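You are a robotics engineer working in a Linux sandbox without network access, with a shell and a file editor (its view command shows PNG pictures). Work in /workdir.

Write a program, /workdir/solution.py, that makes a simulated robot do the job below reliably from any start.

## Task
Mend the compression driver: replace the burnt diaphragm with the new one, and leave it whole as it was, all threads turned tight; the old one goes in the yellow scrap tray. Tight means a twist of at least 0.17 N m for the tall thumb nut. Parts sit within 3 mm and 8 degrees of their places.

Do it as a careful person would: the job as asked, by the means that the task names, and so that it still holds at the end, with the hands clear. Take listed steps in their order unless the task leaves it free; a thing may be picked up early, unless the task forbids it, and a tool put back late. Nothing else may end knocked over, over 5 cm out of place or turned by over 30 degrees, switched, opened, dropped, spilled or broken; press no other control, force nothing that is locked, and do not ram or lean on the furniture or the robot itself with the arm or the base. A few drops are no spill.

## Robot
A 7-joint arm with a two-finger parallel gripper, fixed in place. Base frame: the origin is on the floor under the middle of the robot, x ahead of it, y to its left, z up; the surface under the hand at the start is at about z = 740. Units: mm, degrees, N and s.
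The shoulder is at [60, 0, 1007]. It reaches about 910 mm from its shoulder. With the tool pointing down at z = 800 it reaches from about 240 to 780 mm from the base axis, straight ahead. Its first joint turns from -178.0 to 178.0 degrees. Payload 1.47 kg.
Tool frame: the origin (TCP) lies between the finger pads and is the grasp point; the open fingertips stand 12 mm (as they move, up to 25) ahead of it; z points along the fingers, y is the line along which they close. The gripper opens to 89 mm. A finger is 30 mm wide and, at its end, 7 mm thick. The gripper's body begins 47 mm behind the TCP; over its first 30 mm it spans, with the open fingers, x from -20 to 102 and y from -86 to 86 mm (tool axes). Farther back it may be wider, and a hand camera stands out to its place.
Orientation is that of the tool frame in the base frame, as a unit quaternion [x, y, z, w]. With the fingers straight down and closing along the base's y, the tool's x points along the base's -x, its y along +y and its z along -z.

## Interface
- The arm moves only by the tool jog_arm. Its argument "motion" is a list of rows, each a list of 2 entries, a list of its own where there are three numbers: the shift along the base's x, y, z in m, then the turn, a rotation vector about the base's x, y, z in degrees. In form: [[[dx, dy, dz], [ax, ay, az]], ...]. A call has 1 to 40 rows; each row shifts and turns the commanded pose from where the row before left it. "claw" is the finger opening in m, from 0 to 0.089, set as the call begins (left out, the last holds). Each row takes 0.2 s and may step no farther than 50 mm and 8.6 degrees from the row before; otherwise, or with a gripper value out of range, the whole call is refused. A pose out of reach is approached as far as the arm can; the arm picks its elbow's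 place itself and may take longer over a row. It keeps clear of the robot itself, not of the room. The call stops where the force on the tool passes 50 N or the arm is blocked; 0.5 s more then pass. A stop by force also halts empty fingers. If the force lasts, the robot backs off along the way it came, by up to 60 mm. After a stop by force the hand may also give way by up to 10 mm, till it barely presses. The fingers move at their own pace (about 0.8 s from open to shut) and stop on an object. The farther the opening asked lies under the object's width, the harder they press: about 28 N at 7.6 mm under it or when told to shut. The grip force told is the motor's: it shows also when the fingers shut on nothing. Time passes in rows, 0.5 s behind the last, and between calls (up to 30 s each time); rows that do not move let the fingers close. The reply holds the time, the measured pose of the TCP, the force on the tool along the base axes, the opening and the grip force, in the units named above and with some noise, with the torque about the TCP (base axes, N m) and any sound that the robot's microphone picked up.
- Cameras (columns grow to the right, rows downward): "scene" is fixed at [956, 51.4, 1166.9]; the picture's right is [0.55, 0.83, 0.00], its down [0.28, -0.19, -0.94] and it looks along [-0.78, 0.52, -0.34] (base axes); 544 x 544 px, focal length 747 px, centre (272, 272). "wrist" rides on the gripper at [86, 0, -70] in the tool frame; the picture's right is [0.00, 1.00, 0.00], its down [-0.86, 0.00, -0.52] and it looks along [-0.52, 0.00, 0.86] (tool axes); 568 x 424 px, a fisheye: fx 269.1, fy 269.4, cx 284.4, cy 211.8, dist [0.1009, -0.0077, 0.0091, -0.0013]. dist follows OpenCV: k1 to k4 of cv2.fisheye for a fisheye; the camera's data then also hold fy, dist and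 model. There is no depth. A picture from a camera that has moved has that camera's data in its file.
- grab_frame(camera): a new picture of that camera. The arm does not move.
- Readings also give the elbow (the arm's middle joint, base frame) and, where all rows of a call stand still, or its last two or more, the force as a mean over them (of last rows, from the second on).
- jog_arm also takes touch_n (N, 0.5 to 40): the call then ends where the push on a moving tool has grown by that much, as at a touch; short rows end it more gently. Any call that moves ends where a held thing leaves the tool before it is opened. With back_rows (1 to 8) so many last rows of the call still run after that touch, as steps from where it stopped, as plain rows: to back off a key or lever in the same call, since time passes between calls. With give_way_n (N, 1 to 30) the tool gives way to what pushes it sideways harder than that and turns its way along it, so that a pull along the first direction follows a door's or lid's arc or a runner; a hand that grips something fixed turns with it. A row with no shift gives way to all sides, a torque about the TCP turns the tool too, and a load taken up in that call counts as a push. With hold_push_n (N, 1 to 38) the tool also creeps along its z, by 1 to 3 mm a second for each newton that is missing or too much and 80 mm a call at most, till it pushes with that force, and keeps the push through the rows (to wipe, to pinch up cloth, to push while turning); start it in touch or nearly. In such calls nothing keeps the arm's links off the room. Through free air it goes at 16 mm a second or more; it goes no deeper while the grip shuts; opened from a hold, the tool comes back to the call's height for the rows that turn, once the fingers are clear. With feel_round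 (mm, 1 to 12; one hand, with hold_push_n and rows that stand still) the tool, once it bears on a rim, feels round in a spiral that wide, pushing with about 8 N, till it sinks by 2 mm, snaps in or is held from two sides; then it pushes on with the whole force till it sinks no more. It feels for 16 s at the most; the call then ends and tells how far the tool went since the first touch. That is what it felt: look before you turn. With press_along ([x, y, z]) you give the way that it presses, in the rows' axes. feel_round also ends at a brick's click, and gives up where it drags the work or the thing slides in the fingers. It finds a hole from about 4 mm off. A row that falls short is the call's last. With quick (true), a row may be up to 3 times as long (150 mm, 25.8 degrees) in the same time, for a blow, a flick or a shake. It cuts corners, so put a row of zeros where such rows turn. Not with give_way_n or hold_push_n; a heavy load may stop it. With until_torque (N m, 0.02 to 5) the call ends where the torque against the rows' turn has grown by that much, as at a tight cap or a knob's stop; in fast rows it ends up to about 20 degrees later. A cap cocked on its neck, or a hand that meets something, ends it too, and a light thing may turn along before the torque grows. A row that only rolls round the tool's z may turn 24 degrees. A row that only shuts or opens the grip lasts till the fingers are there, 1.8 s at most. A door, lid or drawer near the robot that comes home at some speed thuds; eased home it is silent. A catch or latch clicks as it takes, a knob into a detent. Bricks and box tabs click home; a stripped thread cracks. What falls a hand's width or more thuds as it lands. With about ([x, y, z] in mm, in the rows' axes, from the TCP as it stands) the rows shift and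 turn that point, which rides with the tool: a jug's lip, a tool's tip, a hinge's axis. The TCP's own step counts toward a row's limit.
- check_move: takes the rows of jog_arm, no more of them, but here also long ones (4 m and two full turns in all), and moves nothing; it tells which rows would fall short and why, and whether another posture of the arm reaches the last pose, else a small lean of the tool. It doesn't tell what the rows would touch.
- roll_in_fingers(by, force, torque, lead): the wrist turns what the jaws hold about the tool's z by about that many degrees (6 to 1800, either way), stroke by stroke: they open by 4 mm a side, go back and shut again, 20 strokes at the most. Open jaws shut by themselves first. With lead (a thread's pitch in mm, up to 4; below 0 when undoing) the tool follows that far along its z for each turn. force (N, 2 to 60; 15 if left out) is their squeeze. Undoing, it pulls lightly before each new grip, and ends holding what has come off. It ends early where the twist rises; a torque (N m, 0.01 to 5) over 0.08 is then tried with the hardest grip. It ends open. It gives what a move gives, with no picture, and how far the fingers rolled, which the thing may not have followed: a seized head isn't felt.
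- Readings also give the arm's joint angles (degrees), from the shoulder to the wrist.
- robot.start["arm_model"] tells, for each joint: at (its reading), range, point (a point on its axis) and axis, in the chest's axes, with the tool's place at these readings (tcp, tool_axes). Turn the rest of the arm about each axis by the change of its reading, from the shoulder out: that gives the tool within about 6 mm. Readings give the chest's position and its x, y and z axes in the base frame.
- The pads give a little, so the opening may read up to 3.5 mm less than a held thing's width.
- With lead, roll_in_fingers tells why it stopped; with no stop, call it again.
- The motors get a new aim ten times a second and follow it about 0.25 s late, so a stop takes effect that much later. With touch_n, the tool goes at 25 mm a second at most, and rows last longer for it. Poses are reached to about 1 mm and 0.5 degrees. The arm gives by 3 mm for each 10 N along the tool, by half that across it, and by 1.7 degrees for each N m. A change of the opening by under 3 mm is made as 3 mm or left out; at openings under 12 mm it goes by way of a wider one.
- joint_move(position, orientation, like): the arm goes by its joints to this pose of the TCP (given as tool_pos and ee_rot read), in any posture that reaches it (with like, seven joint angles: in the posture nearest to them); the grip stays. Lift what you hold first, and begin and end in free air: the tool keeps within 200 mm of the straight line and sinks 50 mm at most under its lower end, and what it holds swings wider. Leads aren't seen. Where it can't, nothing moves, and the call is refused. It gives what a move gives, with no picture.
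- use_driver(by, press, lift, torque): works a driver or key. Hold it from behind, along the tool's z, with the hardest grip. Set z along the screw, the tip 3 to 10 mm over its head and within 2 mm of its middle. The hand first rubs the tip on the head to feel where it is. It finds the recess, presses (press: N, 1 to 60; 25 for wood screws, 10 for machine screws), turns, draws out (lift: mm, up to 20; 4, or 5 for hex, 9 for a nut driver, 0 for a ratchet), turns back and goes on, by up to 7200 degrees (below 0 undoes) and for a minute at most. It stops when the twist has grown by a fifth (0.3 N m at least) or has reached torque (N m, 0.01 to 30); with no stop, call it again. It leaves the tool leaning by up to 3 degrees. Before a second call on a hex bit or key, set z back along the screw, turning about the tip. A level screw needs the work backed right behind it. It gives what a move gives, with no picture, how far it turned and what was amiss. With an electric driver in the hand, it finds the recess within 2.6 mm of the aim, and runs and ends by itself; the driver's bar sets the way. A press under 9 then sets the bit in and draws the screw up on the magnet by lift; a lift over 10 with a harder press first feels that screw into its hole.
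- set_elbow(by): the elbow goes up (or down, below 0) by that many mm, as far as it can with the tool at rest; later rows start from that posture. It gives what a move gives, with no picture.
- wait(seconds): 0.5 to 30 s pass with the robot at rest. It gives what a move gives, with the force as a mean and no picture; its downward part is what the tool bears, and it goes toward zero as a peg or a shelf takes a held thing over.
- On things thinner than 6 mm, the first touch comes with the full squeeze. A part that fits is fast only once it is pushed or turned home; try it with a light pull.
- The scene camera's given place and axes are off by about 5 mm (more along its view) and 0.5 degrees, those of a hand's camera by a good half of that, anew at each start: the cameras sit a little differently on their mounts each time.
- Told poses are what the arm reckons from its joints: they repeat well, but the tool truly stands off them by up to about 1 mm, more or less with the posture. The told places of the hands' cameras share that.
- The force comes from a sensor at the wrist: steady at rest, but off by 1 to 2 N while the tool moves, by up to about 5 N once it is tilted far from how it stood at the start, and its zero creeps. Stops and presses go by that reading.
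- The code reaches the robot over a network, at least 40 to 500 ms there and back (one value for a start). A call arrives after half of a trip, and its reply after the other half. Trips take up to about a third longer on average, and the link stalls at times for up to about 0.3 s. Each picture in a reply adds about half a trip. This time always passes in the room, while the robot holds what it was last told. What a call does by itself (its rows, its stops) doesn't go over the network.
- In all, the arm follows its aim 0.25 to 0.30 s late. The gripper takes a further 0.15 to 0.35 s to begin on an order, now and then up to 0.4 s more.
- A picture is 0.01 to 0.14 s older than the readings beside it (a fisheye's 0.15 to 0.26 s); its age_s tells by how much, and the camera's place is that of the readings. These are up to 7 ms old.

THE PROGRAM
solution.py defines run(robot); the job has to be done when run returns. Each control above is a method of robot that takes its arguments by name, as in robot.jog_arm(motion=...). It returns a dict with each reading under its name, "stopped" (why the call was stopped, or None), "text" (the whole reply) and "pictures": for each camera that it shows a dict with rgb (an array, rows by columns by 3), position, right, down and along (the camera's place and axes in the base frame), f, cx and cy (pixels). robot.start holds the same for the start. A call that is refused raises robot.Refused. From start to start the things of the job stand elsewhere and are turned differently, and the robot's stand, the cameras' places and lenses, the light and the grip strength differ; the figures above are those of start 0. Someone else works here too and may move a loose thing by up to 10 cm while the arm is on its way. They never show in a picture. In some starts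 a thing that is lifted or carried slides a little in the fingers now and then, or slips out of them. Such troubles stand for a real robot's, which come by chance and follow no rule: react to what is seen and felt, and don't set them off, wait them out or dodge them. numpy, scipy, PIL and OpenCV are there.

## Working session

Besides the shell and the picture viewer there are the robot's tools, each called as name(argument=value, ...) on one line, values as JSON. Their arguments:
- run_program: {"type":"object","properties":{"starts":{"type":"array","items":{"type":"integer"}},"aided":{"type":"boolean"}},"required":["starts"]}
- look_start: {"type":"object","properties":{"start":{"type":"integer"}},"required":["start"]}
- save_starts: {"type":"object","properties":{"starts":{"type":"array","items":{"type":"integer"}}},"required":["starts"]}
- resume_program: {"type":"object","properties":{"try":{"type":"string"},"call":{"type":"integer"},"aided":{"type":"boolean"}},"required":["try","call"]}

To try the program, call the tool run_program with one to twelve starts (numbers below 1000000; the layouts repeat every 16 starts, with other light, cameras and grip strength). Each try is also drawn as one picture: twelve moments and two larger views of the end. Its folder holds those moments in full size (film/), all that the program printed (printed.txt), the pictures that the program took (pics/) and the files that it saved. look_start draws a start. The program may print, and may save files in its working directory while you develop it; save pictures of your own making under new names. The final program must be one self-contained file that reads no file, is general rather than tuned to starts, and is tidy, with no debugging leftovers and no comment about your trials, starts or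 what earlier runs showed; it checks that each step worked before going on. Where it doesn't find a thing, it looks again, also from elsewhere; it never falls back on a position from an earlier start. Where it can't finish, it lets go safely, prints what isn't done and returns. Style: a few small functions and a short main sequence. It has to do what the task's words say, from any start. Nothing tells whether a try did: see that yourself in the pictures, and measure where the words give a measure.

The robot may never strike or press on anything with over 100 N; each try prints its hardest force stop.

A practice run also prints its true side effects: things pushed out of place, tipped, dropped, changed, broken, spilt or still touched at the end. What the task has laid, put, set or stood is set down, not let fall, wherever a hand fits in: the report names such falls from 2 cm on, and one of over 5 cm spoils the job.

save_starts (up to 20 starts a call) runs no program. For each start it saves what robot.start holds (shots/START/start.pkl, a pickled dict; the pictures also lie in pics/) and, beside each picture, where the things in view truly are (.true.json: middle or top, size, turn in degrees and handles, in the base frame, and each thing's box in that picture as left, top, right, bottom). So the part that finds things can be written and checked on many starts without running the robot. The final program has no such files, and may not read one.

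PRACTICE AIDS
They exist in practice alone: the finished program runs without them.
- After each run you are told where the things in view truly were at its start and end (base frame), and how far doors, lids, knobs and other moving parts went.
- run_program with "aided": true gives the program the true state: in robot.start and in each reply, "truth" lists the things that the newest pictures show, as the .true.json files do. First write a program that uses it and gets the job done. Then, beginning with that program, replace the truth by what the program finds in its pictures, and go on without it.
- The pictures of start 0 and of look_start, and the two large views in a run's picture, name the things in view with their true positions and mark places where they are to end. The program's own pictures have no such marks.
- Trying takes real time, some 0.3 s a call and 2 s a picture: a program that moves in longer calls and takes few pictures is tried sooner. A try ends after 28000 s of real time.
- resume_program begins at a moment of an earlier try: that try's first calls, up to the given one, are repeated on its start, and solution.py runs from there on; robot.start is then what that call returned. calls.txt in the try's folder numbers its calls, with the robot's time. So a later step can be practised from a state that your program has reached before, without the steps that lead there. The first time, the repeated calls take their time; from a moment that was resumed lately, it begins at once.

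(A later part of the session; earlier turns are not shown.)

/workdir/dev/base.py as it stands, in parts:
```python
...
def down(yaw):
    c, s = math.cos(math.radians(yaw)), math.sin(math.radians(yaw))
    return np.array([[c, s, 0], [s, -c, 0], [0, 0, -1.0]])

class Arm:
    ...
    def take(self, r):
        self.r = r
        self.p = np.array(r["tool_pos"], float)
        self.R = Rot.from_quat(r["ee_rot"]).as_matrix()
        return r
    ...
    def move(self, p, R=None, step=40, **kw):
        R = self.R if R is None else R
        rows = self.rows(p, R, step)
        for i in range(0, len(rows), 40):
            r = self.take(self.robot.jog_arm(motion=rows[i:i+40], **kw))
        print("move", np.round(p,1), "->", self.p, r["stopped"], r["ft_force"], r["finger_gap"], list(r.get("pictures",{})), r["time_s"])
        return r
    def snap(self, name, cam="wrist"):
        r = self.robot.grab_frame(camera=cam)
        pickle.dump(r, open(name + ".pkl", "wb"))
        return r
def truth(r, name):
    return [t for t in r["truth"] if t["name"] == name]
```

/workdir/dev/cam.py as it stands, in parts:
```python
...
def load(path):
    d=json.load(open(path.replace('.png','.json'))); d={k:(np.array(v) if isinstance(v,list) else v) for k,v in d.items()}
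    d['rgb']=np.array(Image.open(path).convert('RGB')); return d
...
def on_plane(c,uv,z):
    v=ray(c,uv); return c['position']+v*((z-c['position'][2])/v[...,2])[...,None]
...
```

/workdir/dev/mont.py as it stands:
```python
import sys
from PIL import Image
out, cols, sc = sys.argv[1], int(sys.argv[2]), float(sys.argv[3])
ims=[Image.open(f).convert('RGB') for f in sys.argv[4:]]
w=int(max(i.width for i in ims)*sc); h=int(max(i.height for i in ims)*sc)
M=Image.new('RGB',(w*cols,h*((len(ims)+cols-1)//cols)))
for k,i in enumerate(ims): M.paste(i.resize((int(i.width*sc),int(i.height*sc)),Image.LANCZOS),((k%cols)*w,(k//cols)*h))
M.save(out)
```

View /workdir/pics/a.png

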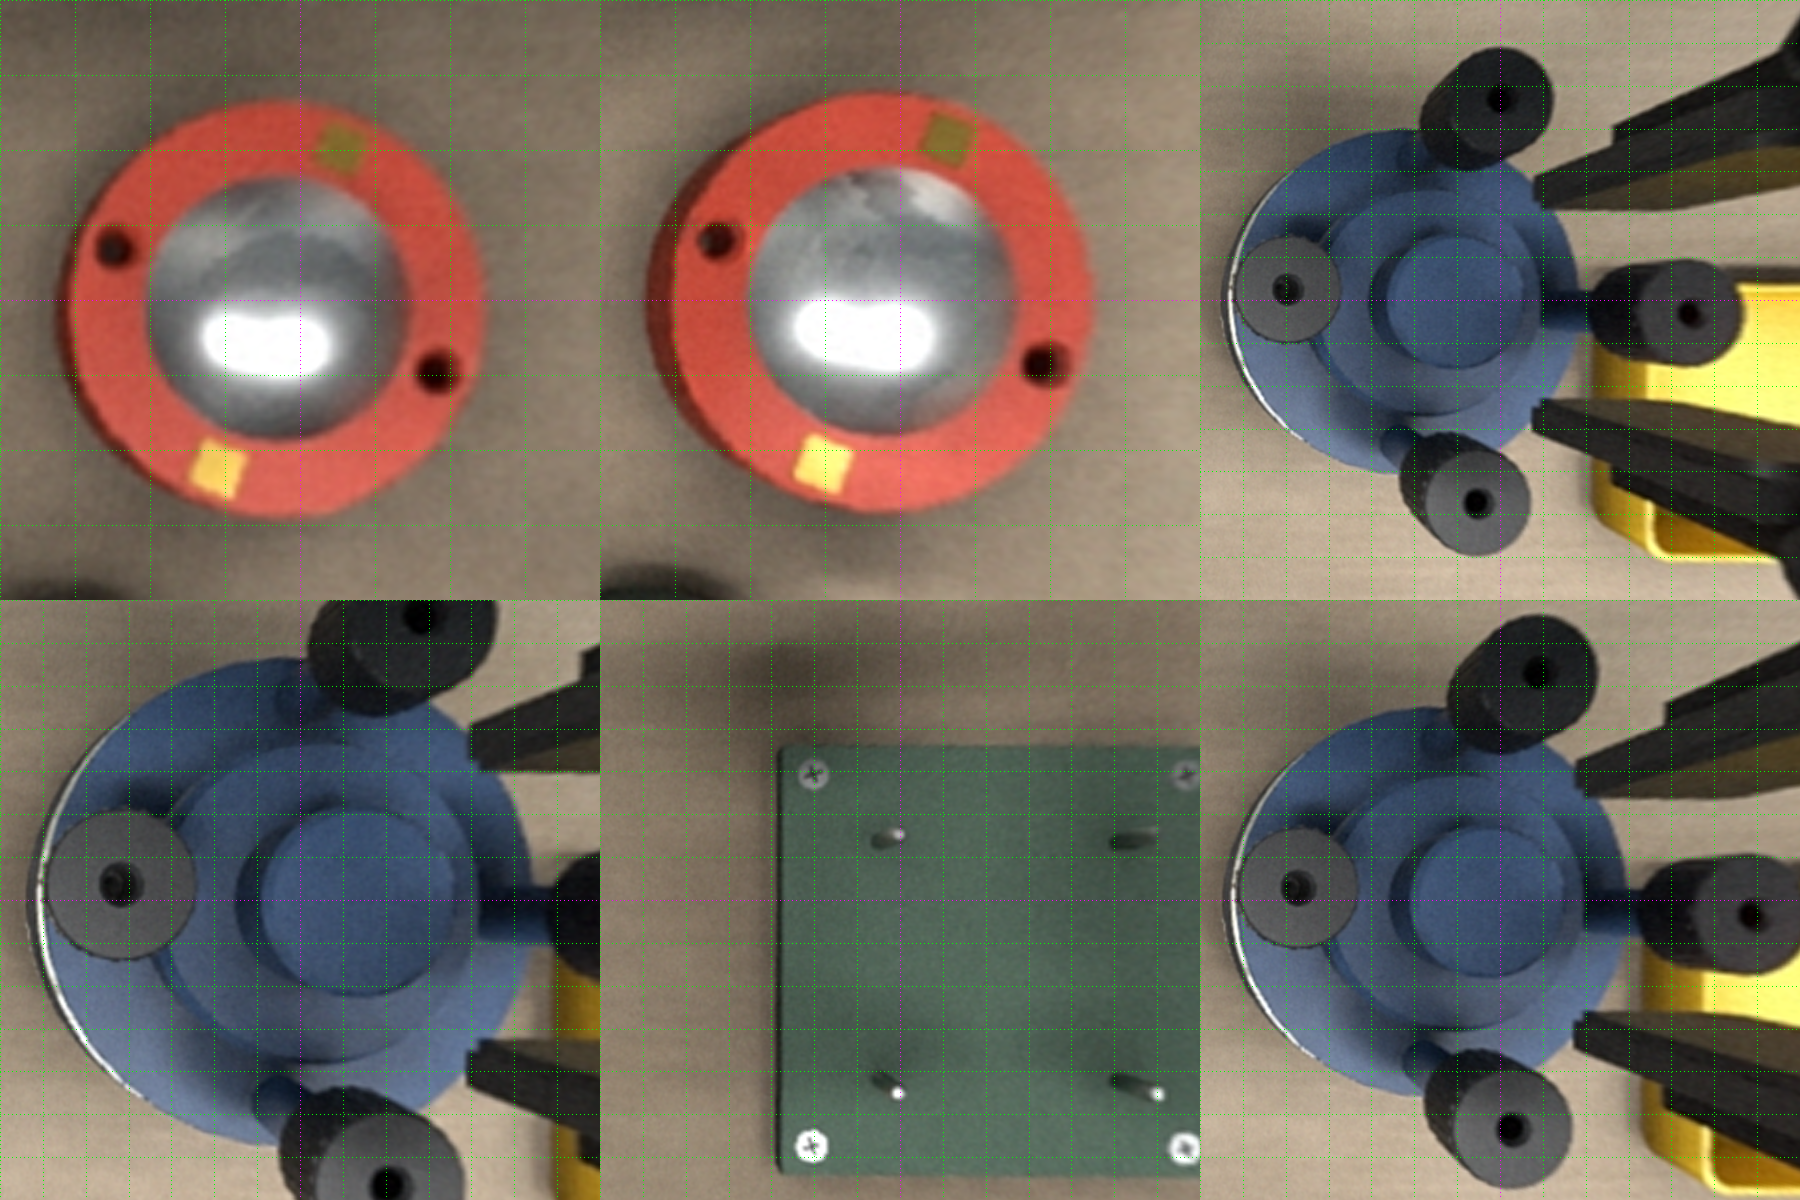

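```bash
cd /workdir; cat > dev/e2.py <<'EOF'
def show(r):
    print("   ", r["text"].replace("\n"," | "))
def run(robot):
    a = Arm(robot)
    a.move([230, 400, 900], down(150))
    for g in (0.089,0.07,0.055,0.034,0.025,0.0):
        a.move([230, 400, 775], down(150), claw=g)
        a.take(robot.wait(seconds=0.5))
        r=a.move([230, 400, 745], down(150), step=2, touch_n=3)
        show(r)
    a.move([230, 400, 900], down(150), claw=0.04)
    a.move([329, 472, 900], down(150))
    a.snap("b0")
    a.move([329, 472, 852], down(150))
    a.snap("b1")
    for i in range(3):
        r=a.take(robot.roll_in_fingers(by=-360, force=30, lead=-1.0)); show(r)
        rr=a.snap("b%d"%(i+2)); print([(t["centre"],t["yaw"],t["foot_top_z"]) for t in truth(rr,"tall thumb nut")])
    a.snap("c","scene")
EOF
cat dev/base.py dev/e2.py > solution.py
```

```text
(no output)
```

run_program(starts=[0], aided=true)

```text
start 0: the program ran to its end; ended at 142 s after 31 calls; force stops 0; side effects: none; picture: runs/004_start0/film.png
truly, at the start (base frame, mm): compression driver middle [332.0, 519.0, 773.0], turned -48.0 degrees; new diaphragm middle [144.0, 495.0, 748.0], turned 69.0 degrees; driver cover middle [332.0, 519.0, 809.0], turned -48.0 degrees; tall thumb nut middle [285.0, 521.0, 819.0], turned -48.0 degrees; tall thumb nut middle [329.0, 472.0, 819.0], turned -48.0 degrees; tall thumb nut middle [378.0, 516.0, 819.0], turned -48.0 degrees; tall thumb nut middle [334.0, 566.0, 819.0], turned -48.0 degrees; yellow scrap tray top [505.0, 472.0, 744.0], turned 0.0 degrees; scrap tray middle [505.0, 472.0, 754.0], turned 0.0 degrees; leaflet middle [12.0, 649.0, 873.0], turned 0.0 degrees
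truly, at the end (base frame, mm): compression driver middle [332.0, 519.0, 773.0], turned -48.0 degrees; new diaphragm middle [144.0, 495.0, 748.0], turned 69.0 degrees; driver cover middle [332.0, 519.0, 809.0], turned -48.0 degrees; tall thumb nut middle [285.0, 521.0, 819.0], turned -48.0 degrees; tall thumb nut middle [329.0, 472.0, 821.0], turned -45.0 degrees; tall thumb nut middle [378.0, 516.0, 819.0], turned -48.0 degrees; tall thumb nut middle [334.0, 566.0, 819.0], turned -48.0 degrees; yellow scrap tray top [505.0, 472.0, 744.0], turned 0.0 degrees; scrap tray middle [505.0, 472.0, 754.0], turned 0.0 degrees; leaflet middle [12.0, 649.0, 873.0], turned 0.0 degrees
allow a turn about the tool's z of: [300.0, -130.0] | chest position: [-0.0, -0.0, 1007.1] | chest axes: [[1.0, 0.0, 0.0], [0.0, 1.0, 0.0], [0.0, 0.0, 1.0]] | stopped in row 8: the force on the tool changed by as much as was asked; the commanded pose now lies on the row's line, as far along as the tool got
move [230 400 900] -> [230.  398.6 899.6] None [0.1, -0.1, 0.1] 40.0 [] 33.5
move [329 472 900] -> [329.7 473.  900.7] None [0.1, 0.0, -0.6] 40.0 [] 35.1
move [329 472 852] -> [328.5 471.7 851.5] None [0.6, 0.4, 0.3] 40.0 [] 36.3
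    time_s: 71.0 | tool_pos: [328.9, 472.2, 852.1] | ee_rot: [0.255, 0.967, 0.001, -0.002] | ft_force: [0.1, -0.2, -0.3] | mean force: [0.14, -0.02, -0.35] | moment: [0.02, 0.02, 0.0] | finger_gap: 37.5 | finger_force: 0.0 | joint angles: [35.4, 23.8, 27.5, 108.5, -13.7, 50.9, -80.8] | elbow: [177.1, 113.0, 1255.9] | chest position: [-0.0, -0.0, 1007.1] | chest axes: [[1.0, 0.0, 0.0], [0.0, 1.0, 0.0], [0.0, 0.0, 1.0]] | fingers rolled: -360.0 | strokes: 4
[([285.0, 521.0, 819.0], -48.0, [798.0, 840.0]), ([329.0, 472.0, 820.0], -46.0, [799.0, 841.0]), ([378.0, 516.0, 819.0], -48.0, [798.0, 840.0]), ([334.0, 566.0, 819.0], -48.0, [798.0, 840.0])]
    time_s: 106.1 | tool_pos: [329.2, 472.3, 853.6] | ee_rot: [0.255, 0.967, -0.001, -0.004] | ft_force: [-0.3, -0.1, 0.2] | mean force: [-0.11, -0.18, 0.13] | moment: [0.01, -0.05, 0.0] | finger_gap: 37.5 | finger_force: 0.1 | joint angles: [31.1, 25.0, 32.4, 107.9, -16.1, 52.1, -79.3] | elbow: [186.0, 109.0, 1254.1] | chest position: [-0.0, -0.0, 1007.1] | chest axes: [[1.0, 0.0, 0.0], [0.0, 1.0, 0.0], [0.0, 0.0, 1.0]] | fingers rolled: -360.0 | strokes: 4
[([285.0, 521.0, 819.0], -48.0, [798.0, 840.0]), ([329.0, 472.0, 821.0], -46.0, [800.0, 842.0]), ([378.0, 516.0, 819.0], -48.0, [798.0, 840.0]), ([334.0, 566.0, 819.0], -48.0, [798.0, 840.0])]
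    time_s: 141.2 | tool_pos: [328.9, 472.5, 854.5] | ee_rot: [0.254, 0.967, -0.005, -0.007] | ft_force: [0.0, 0.0, 0.0] | mean force: [-0.12, -0.06, 0.07] | moment: [0.0, -0.01, 0.0] | finger_gap: 37.5 | finger_force: 0.0 | joint angles: [28.8, 26.0, 35.2, 107.2, -17.6, 53.2, -78.3] | elbow: [192.1, 107.1, 1251.8] | chest position: [-0.0, -0.0, 1007.1] | chest axes: [[1.0, 0.0, 0.0], [0.0, 1.0, 0.0], [0.0, 0.0, 1.0]] | fingers rolled: -360.0 | strokes: 4
[([285.0, 521.0, 819.0], -48.0, [798.0, 840.0]), ([329.0, 472.0, 821.0], -45.0, [800.0, 842.0]), ([378.0, 516.0, 819.0], -48.0, [798.0, 840.0]), ([334.0, 566.0, 819.0], -48.0, [798.0, 840.0])]
```

```bash
cd /workdir; grep -E "^move.*745|^ +time_s" runs/004_start0/printed.txt | cut -c1-175 | head -12; cat runs/004_start0/calls.txt | tail -12; python3 dev/mont.py pics/a.png 2 1.4 $(ls runs/004_start0/pics/*.png | tail -6 | sed -n '1p;2p;5p;6p')
```

```text
move [230 400 745] -> [230.6 400.  752. ] stopped in row 14: the force on the tool changed by as much as was asked; the commanded pose now lies on the row's line, as far along
    time_s: 7.6 | tool_pos: [230.6, 400.0, 752.0] | ee_rot: [0.262, 0.965, 0.001, -0.003] | ft_force: [0.3, 0.1, 0.4] | moment: [-0.02, 0.02, 0.01] | finger_gap: 88.8 | finger
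move [230 400 745] -> [230.2 400.2 758.7] stopped in row 12: the force on the tool changed by as much as was asked; the commanded pose now lies on the row's line, as far along
    time_s: 13.0 | tool_pos: [230.2, 400.2, 758.7] | ee_rot: [0.257, 0.966, -0.002, -0.001] | ft_force: [-0.3, -0.9, 1.4] | moment: [0.07, 0.0, -0.01] | finger_gap: 69.9 | fin
move [230 400 745] -> [229.7 400.1 762.1] stopped in row 9: the force on the tool changed by as much as was asked; the commanded pose now lies on the row's line, as far along 
    time_s: 17.9 | tool_pos: [229.7, 400.1, 762.1] | ee_rot: [0.261, 0.965, 0.002, 0.001] | ft_force: [0.0, 0.1, 0.5] | moment: [-0.01, 0.04, 0.0] | finger_gap: 54.7 | finger_
move [230 400 745] -> [230.1 400.5 764.5] stopped in row 8: the force on the tool changed by as much as was asked; the commanded pose now lies on the row's line, as far along 
    time_s: 22.6 | tool_pos: [230.1, 400.5, 764.5] | ee_rot: [0.257, 0.966, -0.003, -0.001] | ft_force: [-0.2, -0.2, 0.7] | moment: [-0.03, -0.02, 0.01] | finger_gap: 34.0 | f
move [230 400 745] -> [229.6 400.  765.2] stopped in row 7: the force on the tool changed by as much as was asked; the commanded pose now lies on the row's line, as far along 
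    time_s: 27.2 | tool_pos: [229.6, 400.0, 765.2] | ee_rot: [0.257, 0.966, 0.002, 0.0] | ft_force: [0.1, 0.0, 0.7] | moment: [-0.01, 0.02, 0.01] | finger_gap: 24.8 | finger_f
move [230 400 745] -> [230.1 399.8 764.1] stopped in row 8: the force on the tool changed by as much as was asked; the commanded pose now lies on the row's line, as far along 
    time_s: 31.9 | tool_pos: [230.1, 399.8, 764.1] | ee_rot: [0.261, 0.965, 0.002, 0.0] | ft_force: [0.1, -0.5, 0.4] | moment: [0.03, 0.01, 0.0] | finger_gap: 0.0 | finger_for
20 33.5 s jog_arm
21 35.1 s jog_arm
22 35.2 s grab_frame
23 36.3 s jog_arm
24 36.4 s grab_frame
25 71.0 s roll_in_fingers
26 71.1 s grab_frame
27 106.1 s roll_in_fingers
28 106.2 s grab_frame
29 141.2 s roll_in_fingers
30 141.3 s grab_frame
31 141.5 s grab_frame
```

View /workdir/pics/a.png

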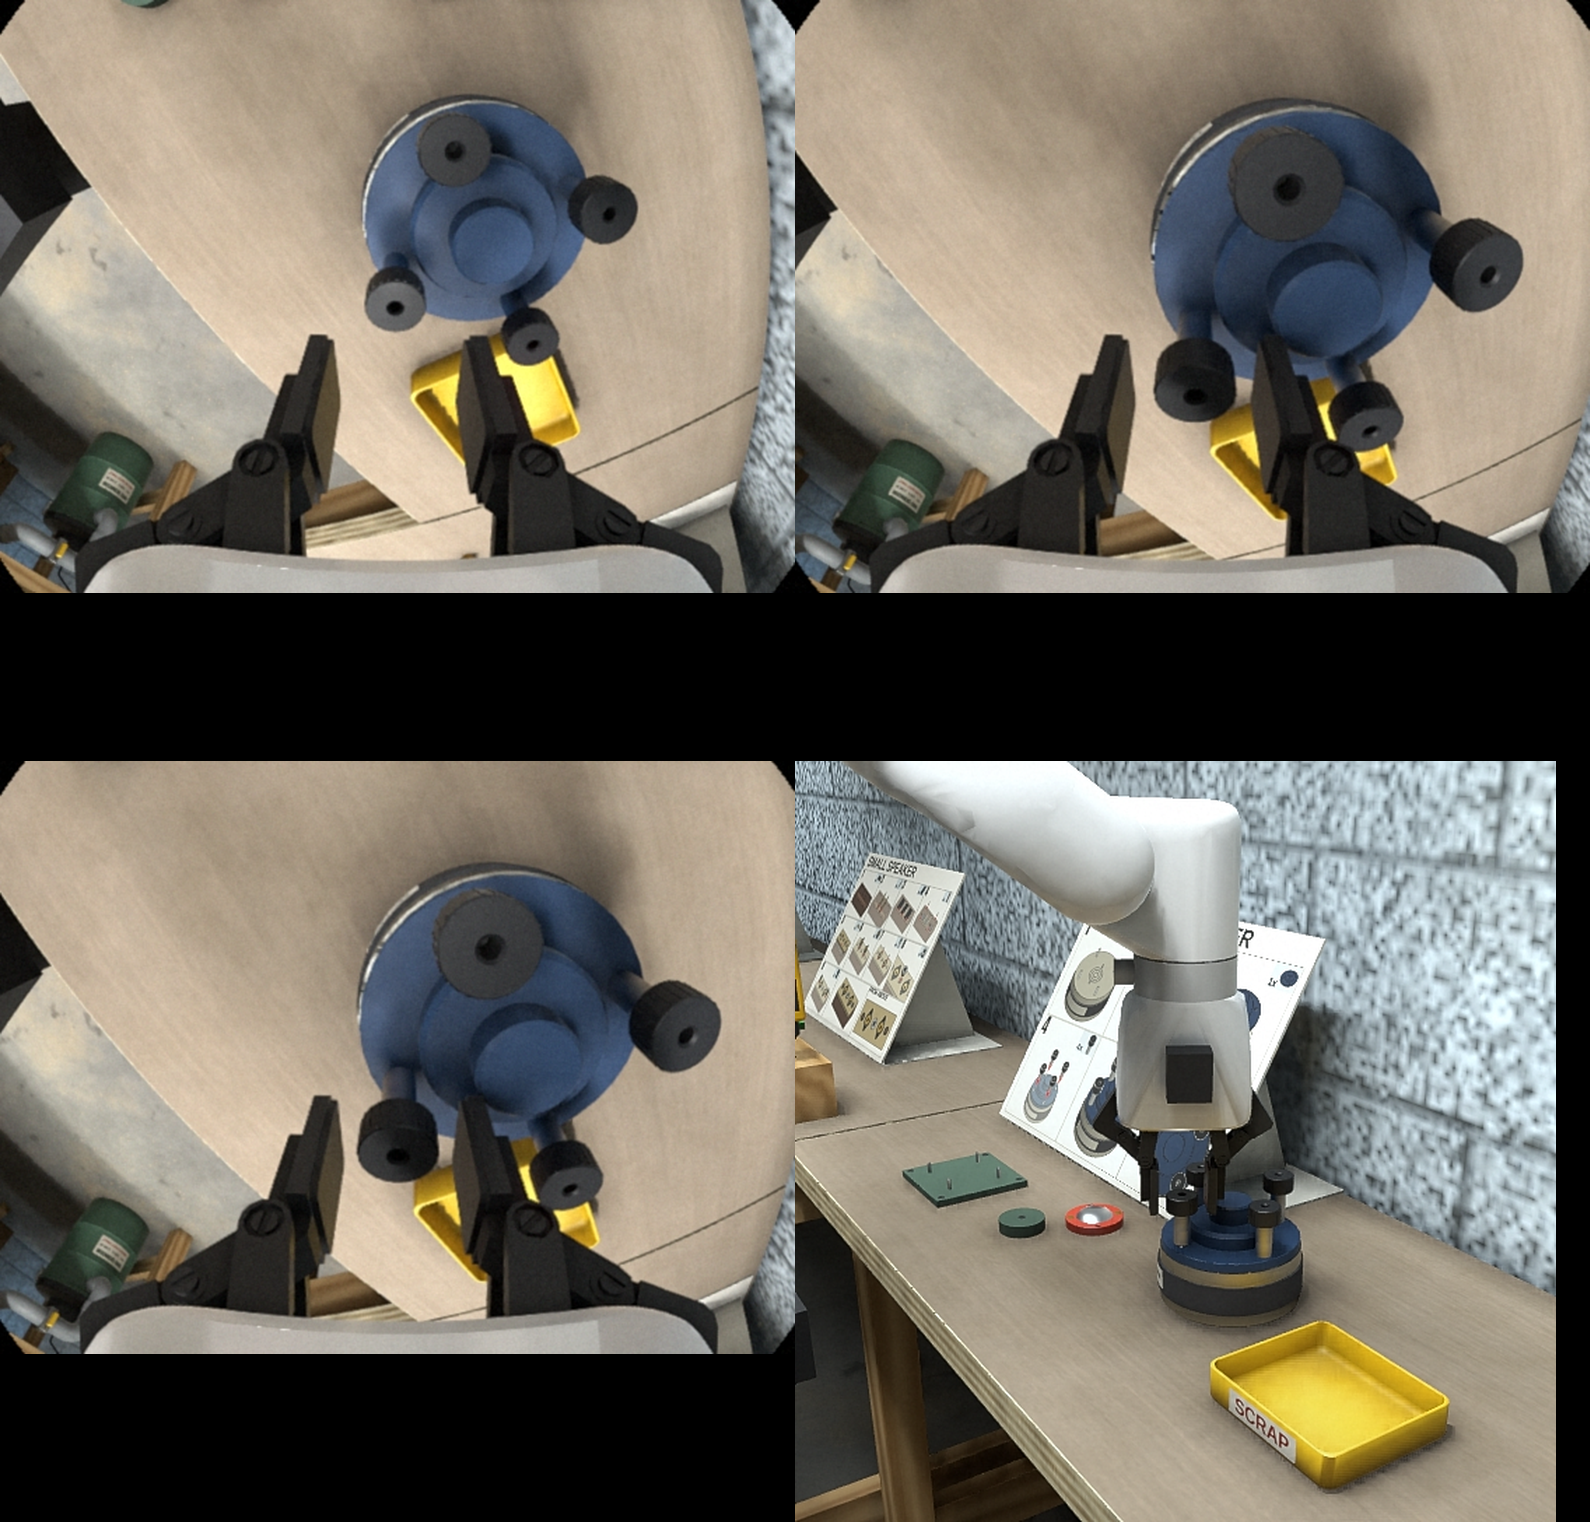

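```bash
cd /workdir; cat > dev/e3.py <<'EOF'
def show(r):
    print("   ", " | ".join(l for l in r["text"].split("\n") if not l.startswith(("chest","elbow","joints allow"))))
def run(robot):
    global a
    robot.start = robot.wait(seconds=0.5)
    a = Arm(robot)
    for i in range(3):
        r=a.take(robot.roll_in_fingers(by=-1800, force=30, lead=-0.8)); show(r); print(r.keys())
        rr=a.snap("b%d"%(i+2)); print([(t["centre"],t["yaw"],t["foot_top_z"],t["tilt"]) for t in truth(rr,"tall thumb nut")])
        if r["finger_gap"]<28: break
    r=a.move(a.p+[0,0,30],step=5); show(r)
    rr=a.snap("c0"); print([(t["centre"],t["yaw"],t["foot_top_z"],t["tilt"]) for t in truth(rr,"tall thumb nut")])
    a.snap("c","scene")
EOF
cat dev/base.py dev/e3.py > solution.py
```

```text
(no output)
```

resume_program(try="004_start0", call=29, aided=true)

```text
start 0: the program ran to its end; ended at 242 s after 8 calls; force stops 0; side effects: hf nut2 is still touched; picture: runs/005_start0/film.png
truly, at the start (base frame, mm): compression driver middle [332.0, 519.0, 773.0], turned -48.0 degrees; new diaphragm middle [144.0, 495.0, 748.0], turned 69.0 degrees; driver cover middle [332.0, 519.0, 809.0], turned -48.0 degrees; tall thumb nut middle [285.0, 521.0, 819.0], turned -48.0 degrees; tall thumb nut middle [329.0, 472.0, 819.0], turned -48.0 degrees; tall thumb nut middle [378.0, 516.0, 819.0], turned -48.0 degrees; tall thumb nut middle [334.0, 566.0, 819.0], turned -48.0 degrees; yellow scrap tray top [505.0, 472.0, 744.0], turned 0.0 degrees; scrap tray middle [505.0, 472.0, 754.0], turned 0.0 degrees; leaflet middle [12.0, 649.0, 873.0], turned 0.0 degrees
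truly, at the end (base frame, mm): compression driver middle [331.0, 519.0, 773.0], turned -48.0 degrees; new diaphragm middle [144.0, 495.0, 748.0], turned 69.0 degrees; driver cover middle [331.0, 519.0, 809.0], turned -48.0 degrees; tall thumb nut middle [285.0, 521.0, 819.0], turned -48.0 degrees; tall thumb nut middle [329.0, 472.0, 859.0], turned 56.0 degrees; tall thumb nut middle [378.0, 516.0, 819.0], turned -48.0 degrees; tall thumb nut middle [334.0, 566.0, 819.0], turned -48.0 degrees; yellow scrap tray top [505.0, 472.0, 744.0], turned 0.0 degrees; scrap tray middle [505.0, 472.0, 754.0], turned 0.0 degrees; leaflet middle [12.0, 649.0, 873.0], turned 0.0 degrees
    time_s: 207.7 | tool_pos: [329.1, 472.4, 857.3] | ee_rot: [-0.579, 0.816, -0.001, -0.006] | ft_force: [0.0, -0.1, -0.2] | mean force: [-0.01, -0.19, -0.06] | moment: [0.01, 0.01, 0.0] | finger_gap: 37.3 | finger_force: 0.2 | joint angles: [12.7, 34.3, 55.6, 105.9, -32.8, 58.5, -168.6] | fingers rolled: -820.0 | strokes: 6
dict_keys(['stopped', 'text', 'time_s', 'tool_pos', 'ee_rot', 'ft_force', 'mean force', 'moment', 'finger_gap', 'finger_force', 'joint angles', 'elbow', 'chest position', 'chest axes', 'fingers rolled', 'strokes', 'truth', 'pictures'])
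[([285.0, 521.0, 819.0], -48.0, [798.0, 840.0], 0), ([329.0, 472.0, 823.0], 56.0, [802.0, 844.0], 0), ([378.0, 516.0, 819.0], -48.0, [798.0, 840.0], 0), ([334.0, 566.0, 819.0], -48.0, [798.0, 840.0], 0)]
    time_s: 239.4 | tool_pos: [328.6, 471.8, 862.8] | ee_rot: [-0.579, 0.816, -0.003, -0.003] | ft_force: [-0.1, -0.3, -0.4] | moment: [0.03, -0.02, 0.0] | finger_gap: 23.9 | finger_force: 28.1 | joint angles: [12.1, 33.6, 56.4, 106.1, -32.8, 58.8, -168.5] | fingers rolled: -360.0 | strokes: 3 | stopped: it has come off its thread and is still held
dict_keys(['stopped', 'text', 'time_s', 'tool_pos', 'ee_rot', 'ft_force', 'moment', 'finger_gap', 'finger_force', 'joint angles', 'elbow', 'chest position', 'chest axes', 'fingers rolled', 'strokes', 'truth', 'pictures'])
[([285.0, 521.0, 819.0], -48.0, [798.0, 840.0], 0), ([329.0, 472.0, 829.0], 56.0, [807.0, 850.0], 1), ([378.0, 516.0, 819.0], -48.0, [798.0, 840.0], 0), ([334.0, 566.0, 819.0], -48.0, [798.0, 840.0], 0)]
move [328.6 471.8 892.8] -> [328.9 472.  893.8] None [-0.1, -0.1, -0.5] 23.9 [] 241.4
    time_s: 241.4 | tool_pos: [328.9, 472.0, 893.8] | ee_rot: [-0.579, 0.816, -0.003, -0.003] | ft_force: [-0.1, -0.1, -0.5] | moment: [0.02, -0.03, -0.01] | finger_gap: 23.9 | finger_force: 28.1 | joint angles: [10.6, 31.2, 58.7, 104.3, -30.1, 62.4, -170.1]
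[([285.0, 521.0, 819.0], -48.0, [798.0, 840.0], 0), ([329.0, 473.0, 860.0], 56.0, [838.0, 881.0], 1), ([378.0, 516.0, 819.0], -48.0, [798.0, 840.0], 0), ([334.0, 566.0, 819.0], -48.0, [798.0, 840.0], 0)]
```

```bash
cd /workdir; ls runs
```

```text
002_start5
003_start0
004_start0
005_start0
```

```bash
cd /workdir; cat > dev/e4.py <<'EOF'
def show(r,tag=""):
    R=Rot.from_quat(r["ee_rot"]).as_matrix()
    print(tag, r["time_s"], r["tool_pos"], "yaw %.1f tilt %s"%(math.degrees(math.atan2(R[1,0],R[0,0])), np.round(np.degrees(R[:2,2]),2)), "F",r["ft_force"], r.get("mean force",""), "M",r["moment"], r["finger_gap"], r["finger_force"], r["joint angles"], (r["stopped"] or "")[:60], [l for l in r["text"].split("\n") if "sound" in l or "hear" in l])
Z=[[0,0,0],[0,0,0]]
def run(robot):
    a = Arm(robot)
    def jog(rows,tag="",**kw):
        r=a.take(robot.jog_arm(motion=rows,**kw)); show(r,tag); return r
    cmd=a.p.copy(); R0=a.R.copy()
    def to(p,n,tag):
        nonlocal cmd
        d=(np.array(p,float)-cmd)/n/1000; cmd=np.array(p,float)
        jog([[list(d),[0,0,0]]]*n,tag+str(p))
    to([329,472,900],6,"go")
    show(a.take(robot.wait(seconds=0.5)),"w")
    show(a.take(robot.wait(seconds=0.5)),"w")
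    to([329.5,472,900],1,"go"); to([330,472,900],1,"go"); to([330,472.3,900],1,"go"); to([329,472,900],1,"go")
    to([229,372,900],4,"go"); show(a.take(robot.wait(seconds=0.5)),"w")
    to([329,472,900],4,"go"); show(a.take(robot.wait(seconds=0.5)),"w")
    jog([[[0,0,0],[0,0,-24]]]*10,"roll",claw=0.035); show(a.take(robot.wait(seconds=0.5)),"w")
    to([329,472,852],3,"go"); show(a.take(robot.wait(seconds=0.5)),"w")
    for i in range(3):
        jog([Z]*3,"grip",claw=0.017)
        for k in range(2 if i==0 else 1):
            jog([[[0,0,0],[0,0,24]]]*(5 if i==0 else 10),"turn")
        to([329,472,852+0.53*(i+1)],1,"up")
        jog([Z]+[[[0,0,0],[0,0,-24]]]*10,"back",claw=0.033)
    rr=a.snap("c0"); print([(t["centre"],t["yaw"],t["foot_top_z"],t["tilt"]) for t in truth(rr,"tall thumb nut")+truth(rr,"compression driver")])
EOF
cat dev/base.py dev/e4.py > solution.py
```

```text
(no output)
```

run_program(starts=[0], aided=true)

```text
start 0: the program ran to its end; ended at 46 s after 29 calls; force stops 0; side effects: none; picture: runs/006_start0/film.png
truly, at the start (base frame, mm): compression driver middle [332.0, 519.0, 773.0], turned -48.0 degrees; new diaphragm middle [144.0, 495.0, 748.0], turned 69.0 degrees; driver cover middle [332.0, 519.0, 809.0], turned -48.0 degrees; tall thumb nut middle [285.0, 521.0, 819.0], turned -48.0 degrees; tall thumb nut middle [329.0, 472.0, 819.0], turned -48.0 degrees; tall thumb nut middle [378.0, 516.0, 819.0], turned -48.0 degrees; tall thumb nut middle [334.0, 566.0, 819.0], turned -48.0 degrees; yellow scrap tray top [505.0, 472.0, 744.0], turned 0.0 degrees; scrap tray middle [505.0, 472.0, 754.0], turned 0.0 degrees; leaflet middle [12.0, 649.0, 873.0], turned 0.0 degrees
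truly, at the end (base frame, mm): compression driver middle [332.0, 519.0, 773.0], turned -48.0 degrees; new diaphragm middle [144.0, 495.0, 748.0], turned 69.0 degrees; driver cover middle [332.0, 519.0, 809.0], turned -48.0 degrees; tall thumb nut middle [285.0, 521.0, 819.0], turned -48.0 degrees; tall thumb nut middle [329.0, 472.0, 821.0], turned -48.0 degrees; tall thumb nut middle [378.0, 516.0, 819.0], turned -48.0 degrees; tall thumb nut middle [334.0, 566.0, 819.0], turned -48.0 degrees; yellow scrap tray top [505.0, 472.0, 744.0], turned 0.0 degrees; scrap tray middle [505.0, 472.0, 754.0], turned 0.0 degrees; leaflet middle [12.0, 649.0, 873.0], turned 0.0 degrees
 -28.6, 108.5, 14.7, 51.0, 110.1]  []
grip 20.7 [329.0, 472.1, 852.3] yaw -59.8 tilt [-0.04  0.16] F [-0.1, -0.2, 0.1] [-0.26, -0.41, 0.06] M [0.03, 0.0, -0.01] 24.4 21.6 [86.1, 24.0, -28.6, 108.5, 14.7, 51.0, 110.1]  []
turn 22.4 [329.0, 472.3, 852.5] yaw 60.1 tilt [-0.04 -0.16] F [0.0, -1.3, 1.9]  M [-0.03, 0.05, 0.03] 24.4 21.6 [68.4, 21.8, -8.9, 108.4, 4.3, 50.3, -2.7]  []
turn 24.3 [328.8, 472.2, 852.8] yaw -179.8 tilt [0.23 0.  ] F [0.0, -0.9, 2.6]  M [0.03, 0.04, -0.02] 24.4 22.2 [53.8, 21.5, 7.3, 108.8, -3.7, 49.9, -117.3]  []
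up[329, 472, 852.53] 25.2 [328.8, 472.2, 852.8] yaw -179.8 tilt [0.23 0.  ] F [0.2, 0.3, 0.7]  M [0.01, -0.02, 0.03] 24.4 22.0 [53.7, 21.4, 7.3, 108.8, -3.7, 49.9, -117.3]  []
back 28.4 [328.4, 472.3, 853.1] yaw -60.3 tilt [-0.14  0.21] F [0.1, -0.1, -0.1]  M [0.0, 0.02, 0.0] 33.6 0.0 [86.7, 24.0, -29.2, 108.6, 15.0, 51.1, 110.4]  []
grip 30.1 [328.8, 472.2, 852.9] yaw -60.3 tilt [-0.14  0.21] F [0.4, -0.7, 0.1] [0.5, -0.15, -0.06] M [0.09, 0.01, -0.01] 24.4 24.4 [86.6, 24.0, -29.1, 108.6, 14.9, 51.0, 110.4]  []
turn 32.8 [328.5, 472.4, 853.5] yaw -179.8 tilt [ 0.23 -0.11] F [-0.3, -0.7, 2.4]  M [-0.02, 0.01, -0.03] 24.4 24.6 [51.9, 21.5, 9.4, 108.7, -4.7, 50.1, -116.6]  []
up[329, 472, 853.06] 33.6 [328.5, 472.4, 853.5] yaw -179.8 tilt [ 0.23 -0.11] F [-0.4, -0.4, 2.3]  M [-0.05, -0.02, -0.01] 24.4 24.8 [51.9, 21.5, 9.4, 108.7, -4.8, 50.0, -116.6]  []
back 37.0 [328.5, 472.5, 853.1] yaw -60.3 tilt [-0.1   0.06] F [0.0, 0.0, -0.4]  M [0.0, 0.0, 0.0] 33.6 0.0 [87.3, 24.2, -29.9, 108.5, 15.3, 51.2, 110.3]  []
grip 38.7 [328.7, 472.3, 853.1] yaw -60.0 tilt [-0.1   0.06] F [-0.1, 0.0, 0.2] [-0.03, -0.13, 0.13] M [0.01, 0.01, -0.02] 24.4 24.2 [87.2, 24.2, -29.8, 108.4, 15.2, 51.2, 110.0]  []
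turn 41.4 [328.8, 472.3, 853.5] yaw -179.9 tilt [0.11 0.  ] F [-0.3, -0.7, 2.3]  M [-0.03, 0.03, 0.01] 24.4 24.6 [53.5, 21.5, 7.6, 108.7, -3.7, 50.1, -117.2]  []
up[329, 472, 853.59] 42.3 [328.8, 472.3, 853.5] yaw 180.0 tilt [0.11 0.  ] F [0.3, 0.3, 0.4]  M [0.0, 0.03, 0.03] 24.4 24.3 [53.5, 21.4, 7.6, 108.7, -3.7, 50.1, -117.1]  []
back 45.5 [329.0, 472.4, 853.3] yaw -60.1 tilt [-0.2   0.11] F [-0.5, 0.2, 0.1]  M [-0.04, -0.07, 0.0] 33.6 0.1 [85.9, 23.9, -28.4, 108.3, 14.6, 51.3, 110.4]  []
[([285.0, 521.0, 819.0], -48.0, [798.0, 840.0], 0), ([329.0, 472.0, 821.0], -48.0, [800.0, 842.0], 0), ([378.0, 516.0, 819.0], -48.0, [798.0, 840.0], 0), ([334.0, 566.0, 819.0], -48.0, [798.0, 840.0], 0), ([332.0, 519.0, 773.0], -48.0, [740.0, 806.0], 0)]
```

```bash
cd /workdir; cat runs/006*/printed.txt
```

```text
go[329, 472, 900] 1.9 [329.7, 472.4, 900.3] yaw 179.9 tilt [-0.11 -0.11] F [0.0, 0.0, 0.2]  M [0.02, -0.02, 0.0] 88.8 0.1 [58.9, 17.8, 1.5, 105.5, -0.5, 56.8, -119.3]  []
w 3.0 [329.0, 471.9, 900.0] yaw 180.0 tilt [0. 0.] F [-0.1, 0.3, 0.0] [-0.1, 0.08, -0.07] M [-0.05, -0.02, 0.0] 88.8 0.0 [59.0, 17.6, 1.5, 105.8, -0.5, 56.7, -119.3]  []
w 4.1 [329.0, 471.9, 899.9] yaw 180.0 tilt [0. 0.] F [-0.1, 0.0, -0.2] [-0.06, 0.1, -0.07] M [0.0, -0.01, 0.0] 88.8 0.1 [59.0, 17.6, 1.5, 105.7, -0.5, 56.7, -119.3]  []
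go[329.5, 472, 900] 4.9 [329.0, 471.9, 900.0] yaw 180.0 tilt [0. 0.] F [-0.1, 0.1, 0.1]  M [-0.02, -0.02, 0.0] 88.8 0.0 [59.0, 17.6, 1.5, 105.7, -0.5, 56.7, -119.3]  []
go[330, 472, 900] 5.8 [330.3, 472.3, 899.9] yaw 179.9 tilt [0. 0.] F [-0.1, 0.2, -0.2]  M [-0.02, -0.01, 0.0] 88.8 0.0 [58.9, 17.8, 1.5, 105.5, -0.5, 56.7, -119.4]  []
go[330, 472.3, 900] 6.6 [330.2, 472.3, 899.9] yaw 180.0 tilt [0. 0.] F [0.2, 0.0, -0.2]  M [0.0, 0.02, 0.0] 88.8 0.0 [58.9, 17.8, 1.5, 105.5, -0.5, 56.7, -119.4]  []
go[329, 472, 900] 7.5 [328.8, 472.1, 900.0] yaw 180.0 tilt [0. 0.] F [-0.2, 0.0, -0.1]  M [-0.01, -0.03, 0.0] 88.8 0.2 [59.0, 17.6, 1.5, 105.8, -0.6, 56.7, -119.2]  []
go[229, 372, 900] 9.1 [228.4, 372.1, 899.4] yaw 180.0 tilt [0. 0.] F [0.3, 0.0, -0.7]  M [0.0, 0.05, 0.0] 88.8 0.0 [60.6, -6.6, 4.9, 136.1, 0.7, 50.5, -114.9]  []
w 10.2 [228.9, 372.4, 899.4] yaw 180.0 tilt [0. 0.] F [0.3, 0.1, -0.7] [0.35, 0.06, -0.68] M [-0.02, 0.05, -0.01] 88.8 0.1 [60.6, -6.5, 4.9, 135.9, 0.7, 50.6, -114.9]  []
go[329, 472, 900] 11.6 [329.0, 472.1, 899.8] yaw 180.0 tilt [-0.11 -0.23] F [-0.3, 0.1, -0.4]  M [-0.01, -0.05, 0.0] 88.8 0.0 [60.5, 17.7, -0.2, 105.5, 0.1, 56.9, -119.7]  []
w 12.8 [329.1, 472.2, 900.0] yaw 180.0 tilt [0. 0.] F [-0.1, 0.0, -0.2] [-0.16, 0.02, -0.19] M [-0.01, -0.01, 0.0] 88.8 0.1 [60.5, 17.6, -0.2, 105.7, 0.1, 56.7, -119.7]  []
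roll 15.4 [329.1, 471.9, 900.3] yaw -60.2 tilt [-0.14  0.21] F [-0.4, 0.3, -0.1]  M [-0.04, -0.07, 0.01] 34.7 0.0 [87.6, 20.0, -30.6, 105.7, 12.1, 57.4, 112.1]  []
w 16.5 [328.8, 472.0, 900.2] yaw -59.7 tilt [-0.04  0.16] F [-0.2, 0.1, -0.3] [0.07, -0.03, -0.16] M [-0.02, -0.03, 0.0] 34.7 0.0 [87.6, 20.0, -30.5, 105.7, 12.1, 57.5, 111.8]  []
go[329, 472, 852] 17.8 [329.3, 472.3, 852.3] yaw -59.9 tilt [-0.14  0.21] F [0.1, -0.2, -0.1]  M [0.02, 0.02, 0.0] 34.7 0.0 [86.1, 24.1, -28.6, 108.4, 14.7, 51.1, 110.1]  []
w 18.9 [329.2, 472.2, 852.2] yaw -59.8 tilt [-0.04  0.16] F [0.0, -0.3, 0.0] [0.01, -0.23, -0.02] M [0.03, -0.01, 0.0] 34.7 0.1 [86.1, 24.0, -28.6, 108.5, 14.7, 51.0, 110.1]  []
grip 20.7 [329.0, 472.1, 852.3] yaw -59.8 tilt [-0.04  0.16] F [-0.1, -0.2, 0.1] [-0.26, -0.41, 0.06] M [0.03, 0.0, -0.01] 24.4 21.6 [86.1, 24.0, -28.6, 108.5, 14.7, 51.0, 110.1]  []
turn 22.4 [329.0, 472.3, 852.5] yaw 60.1 tilt [-0.04 -0.16] F [0.0, -1.3, 1.9]  M [-0.03, 0.05, 0.03] 24.4 21.6 [68.4, 21.8, -8.9, 108.4, 4.3, 50.3, -2.7]  []
turn 24.3 [328.8, 472.2, 852.8] yaw -179.8 tilt [0.23 0.  ] F [0.0, -0.9, 2.6]  M [0.03, 0.04, -0.02] 24.4 22.2 [53.8, 21.5, 7.3, 108.8, -3.7, 49.9, -117.3]  []
up[329, 472, 852.53] 25.2 [328.8, 472.2, 852.8] yaw -179.8 tilt [0.23 0.  ] F [0.2, 0.3, 0.7]  M [0.01, -0.02, 0.03] 24.4 22.0 [53.7, 21.4, 7.3, 108.8, -3.7, 49.9, -117.3]  []
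back 28.4 [328.4, 472.3, 853.1] yaw -60.3 tilt [-0.14  0.21] F [0.1, -0.1, -0.1]  M [0.0, 0.02, 0.0] 33.6 0.0 [86.7, 24.0, -29.2, 108.6, 15.0, 51.1, 110.4]  []
grip 30.1 [328.8, 472.2, 852.9] yaw -60.3 tilt [-0.14  0.21] F [0.4, -0.7, 0.1] [0.5, -0.15, -0.06] M [0.09, 0.01, -0.01] 24.4 24.4 [86.6, 24.0, -29.1, 108.6, 14.9, 51.0, 110.4]  []
turn 32.8 [328.5, 472.4, 853.5] yaw -179.8 tilt [ 0.23 -0.11] F [-0.3, -0.7, 2.4]  M [-0.02, 0.01, -0.03] 24.4 24.6 [51.9, 21.5, 9.4, 108.7, -4.7, 50.1, -116.6]  []
up[329, 472, 853.06] 33.6 [328.5, 472.4, 853.5] yaw -179.8 tilt [ 0.23 -0.11] F [-0.4, -0.4, 2.3]  M [-0.05, -0.02, -0.01] 24.4 24.8 [51.9, 21.5, 9.4, 108.7, -4.8, 50.0, -116.6]  []
back 37.0 [328.5, 472.5, 853.1] yaw -60.3 tilt [-0.1   0.06] F [0.0, 0.0, -0.4]  M [0.0, 0.0, 0.0] 33.6 0.0 [87.3, 24.2, -29.9, 108.5, 15.3, 51.2, 110.3]  []
grip 38.7 [328.7, 472.3, 853.1] yaw -60.0 tilt [-0.1   0.06] F [-0.1, 0.0, 0.2] [-0.03, -0.13, 0.13] M [0.01, 0.01, -0.02] 24.4 24.2 [87.2, 24.2, -29.8, 108.4, 15.2, 51.2, 110.0]  []
turn 41.4 [328.8, 472.3, 853.5] yaw -179.9 tilt [0.11 0.  ] F [-0.3, -0.7, 2.3]  M [-0.03, 0.03, 0.01] 24.4 24.6 [53.5, 21.5, 7.6, 108.7, -3.7, 50.1, -117.2]  []
up[329, 472, 853.59] 42.3 [328.8, 472.3, 853.5] yaw 180.0 tilt [0.11 0.  ] F [0.3, 0.3, 0.4]  M [0.0, 0.03, 0.03] 24.4 24.3 [53.5, 21.4, 7.6, 108.7, -3.7, 50.1, -117.1]  []
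back 45.5 [329.0, 472.4, 853.3] yaw -60.1 tilt [-0.2   0.11] F [-0.5, 0.2, 0.1]  M [-0.04, -0.07, 0.0] 33.6 0.1 [85.9, 23.9, -28.4, 108.3, 14.6, 51.3, 110.4]  []
[([285.0, 521.0, 819.0], -48.0, [798.0, 840.0], 0), ([329.0, 472.0, 821.0], -48.0, [800.0, 842.0], 0), ([378.0, 516.0, 819.0], -48.0, [798.0, 840.0], 0), ([334.0, 566.0, 819.0], -48.0, [798.0, 840.0], 0), ([332.0, 519.0, 773.0], -48.0, [740.0, 806.0], 0)]
```

```bash
cd /workdir; python3 - <<'EOF'
import sys; sys.path.insert(0,'dev')
from cam import *
for s in range(16):
    c=load(f'shots/{s}/pics/000_scene.png'); g=on_plane(c,np.array([272.,272.]),790)
    T={t['name']:t for cc in('scene','wrist') for t in json.load(open(f'shots/{s}/pics/000_{cc}.true.json'))['things']}
    print(s,g.round(),'drv',(T['compression driver']['centre']-g).round()[:2],'dia',(T['new diaphragm']['centre']-g).round()[:2],'tray',(T['yellow scrap tray']['top']-g).round()[:2], 'r',np.hypot(g[0]-60,g[1]).round())
EOF
cat > dev/e5.py <<'EOF'
def run(robot):
    a = Arm(robot)
    sc = robot.start["pictures"]["scene"]
    g = sc["position"] + sc["along"] * (790 - sc["position"][2]) / sc["along"][2]
    sh = np.array([60., 0])
    az0 = math.atan2(a.p[1], a.p[0]-60); r0 = np.hypot(a.p[1], a.p[0]-60)
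    az = math.atan2(g[1], g[0]-60); r = np.clip(np.hypot(g[1], g[0]-60)-40, 360, 520)
    j1, j7 = a.r["joint angles"][0], a.r["joint angles"][6]
    side = 1 if j7 < 0 else -1
    yaw0 = math.degrees(math.atan2(a.R[1,0], a.R[0,0]))
    rel0 = (yaw0 - math.degrees(az0) + 180) % 360 - 180
    a.move([a.p[0], a.p[1], 1070])
    rows=[]; n=14; P=a.p.copy(); Y=yaw0
    for k in range(1,n+1):
        t=k/n; A=az0+(az-az0)*t; rr=r0+(r-r0)*t
        Q=np.array([60+rr*math.cos(A), rr*math.sin(A), 1070]); y=yaw0+math.degrees(A-az0)+(side*110-rel0)*t
        m=int(math.ceil(max(np.linalg.norm(Q-P)/45,abs(y-Y)/8,1)))
        rows+=[[list((Q-P)/m/1000),[0,0,(y-Y)/m]]]*m; P,Y=Q,y
    for i in range(0,len(rows),40): a.take(robot.jog_arm(motion=rows[i:i+40]))
    a.take(robot.wait(seconds=0.5)); print(a.r["text"]); robot.grab_frame(camera="wrist")
    for k in range(2):
        a.take(robot.jog_arm(motion=[[[0,0,0],[0,0,-side*22]]]*5+[[[0,0,0],[0,0,0]]]*3)); print(a.r["text"]); robot.grab_frame(camera="wrist")
EOF
cat dev/base.py dev/e5.py > solution.py
```

```text
0 [ 91. 623. 790.] drv [ 241. -104.] dia [  53. -128.] tray [ 414. -151.] r 624.0
1 [ 50. 584. 790.] drv [102. -65.] dia [-124. -101.] tray [305. -12.] r 584.0
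2 [154. 498. 790.] drv [144.   8.] dia [  -6. -199.] tray [301. -76.] r 507.0
3 [ 519. -343.  790.] drv [-204.   32.] dia [-138.  356.] tray [-8. 82.] r 573.0
4 [154. 637. 790.] drv [33. 25.] dia [-167. -141.] tray [251. -65.] r 644.0
5 [249. 626. 790.] drv [ -36. -134.] dia [-220. -119.] tray [91. 23.] r 654.0
6 [198. 582. 790.] drv [ 14. -78.] dia [-128. -166.] tray [207. -60.] r 598.0
7 [199. 544. 790.] drv [21. 20.] dia [-254. -170.] tray [206. -72.] r 561.0
8 [ 482. -212.  790.] drv [-152.  -67.] dia [-135.  193.] tray [-110. -243.] r 473.0
9 [165. 508. 790.] drv [151. -37.] dia [-116.  -14.] tray [340. -36.] r 519.0
10 [201. 533. 790.] drv [175.  36.] dia [ -27. -236.] tray [ 304. -111.] r 552.0
11 [224. 511. 790.] drv [ 69. -32.] dia [-67. -95.] tray [281. -89.] r 537.0
12 [203. 624. 790.] drv [ 30. -20.] dia [ -79. -158.] tray [ 202. -152.] r 640.0
13 [198. 453. 790.] drv [ -7. -51.] dia [116. 125.] tray [257.  19.] r 473.0
14 [266. 510. 790.] drv [ 52. -47.] dia [-208. -196.] tray [239. -88.] r 550.0
15 [213. 457. 790.] drv [8. 5.] dia [-249.  -26.] tray [192. -35.] r 482.0
```

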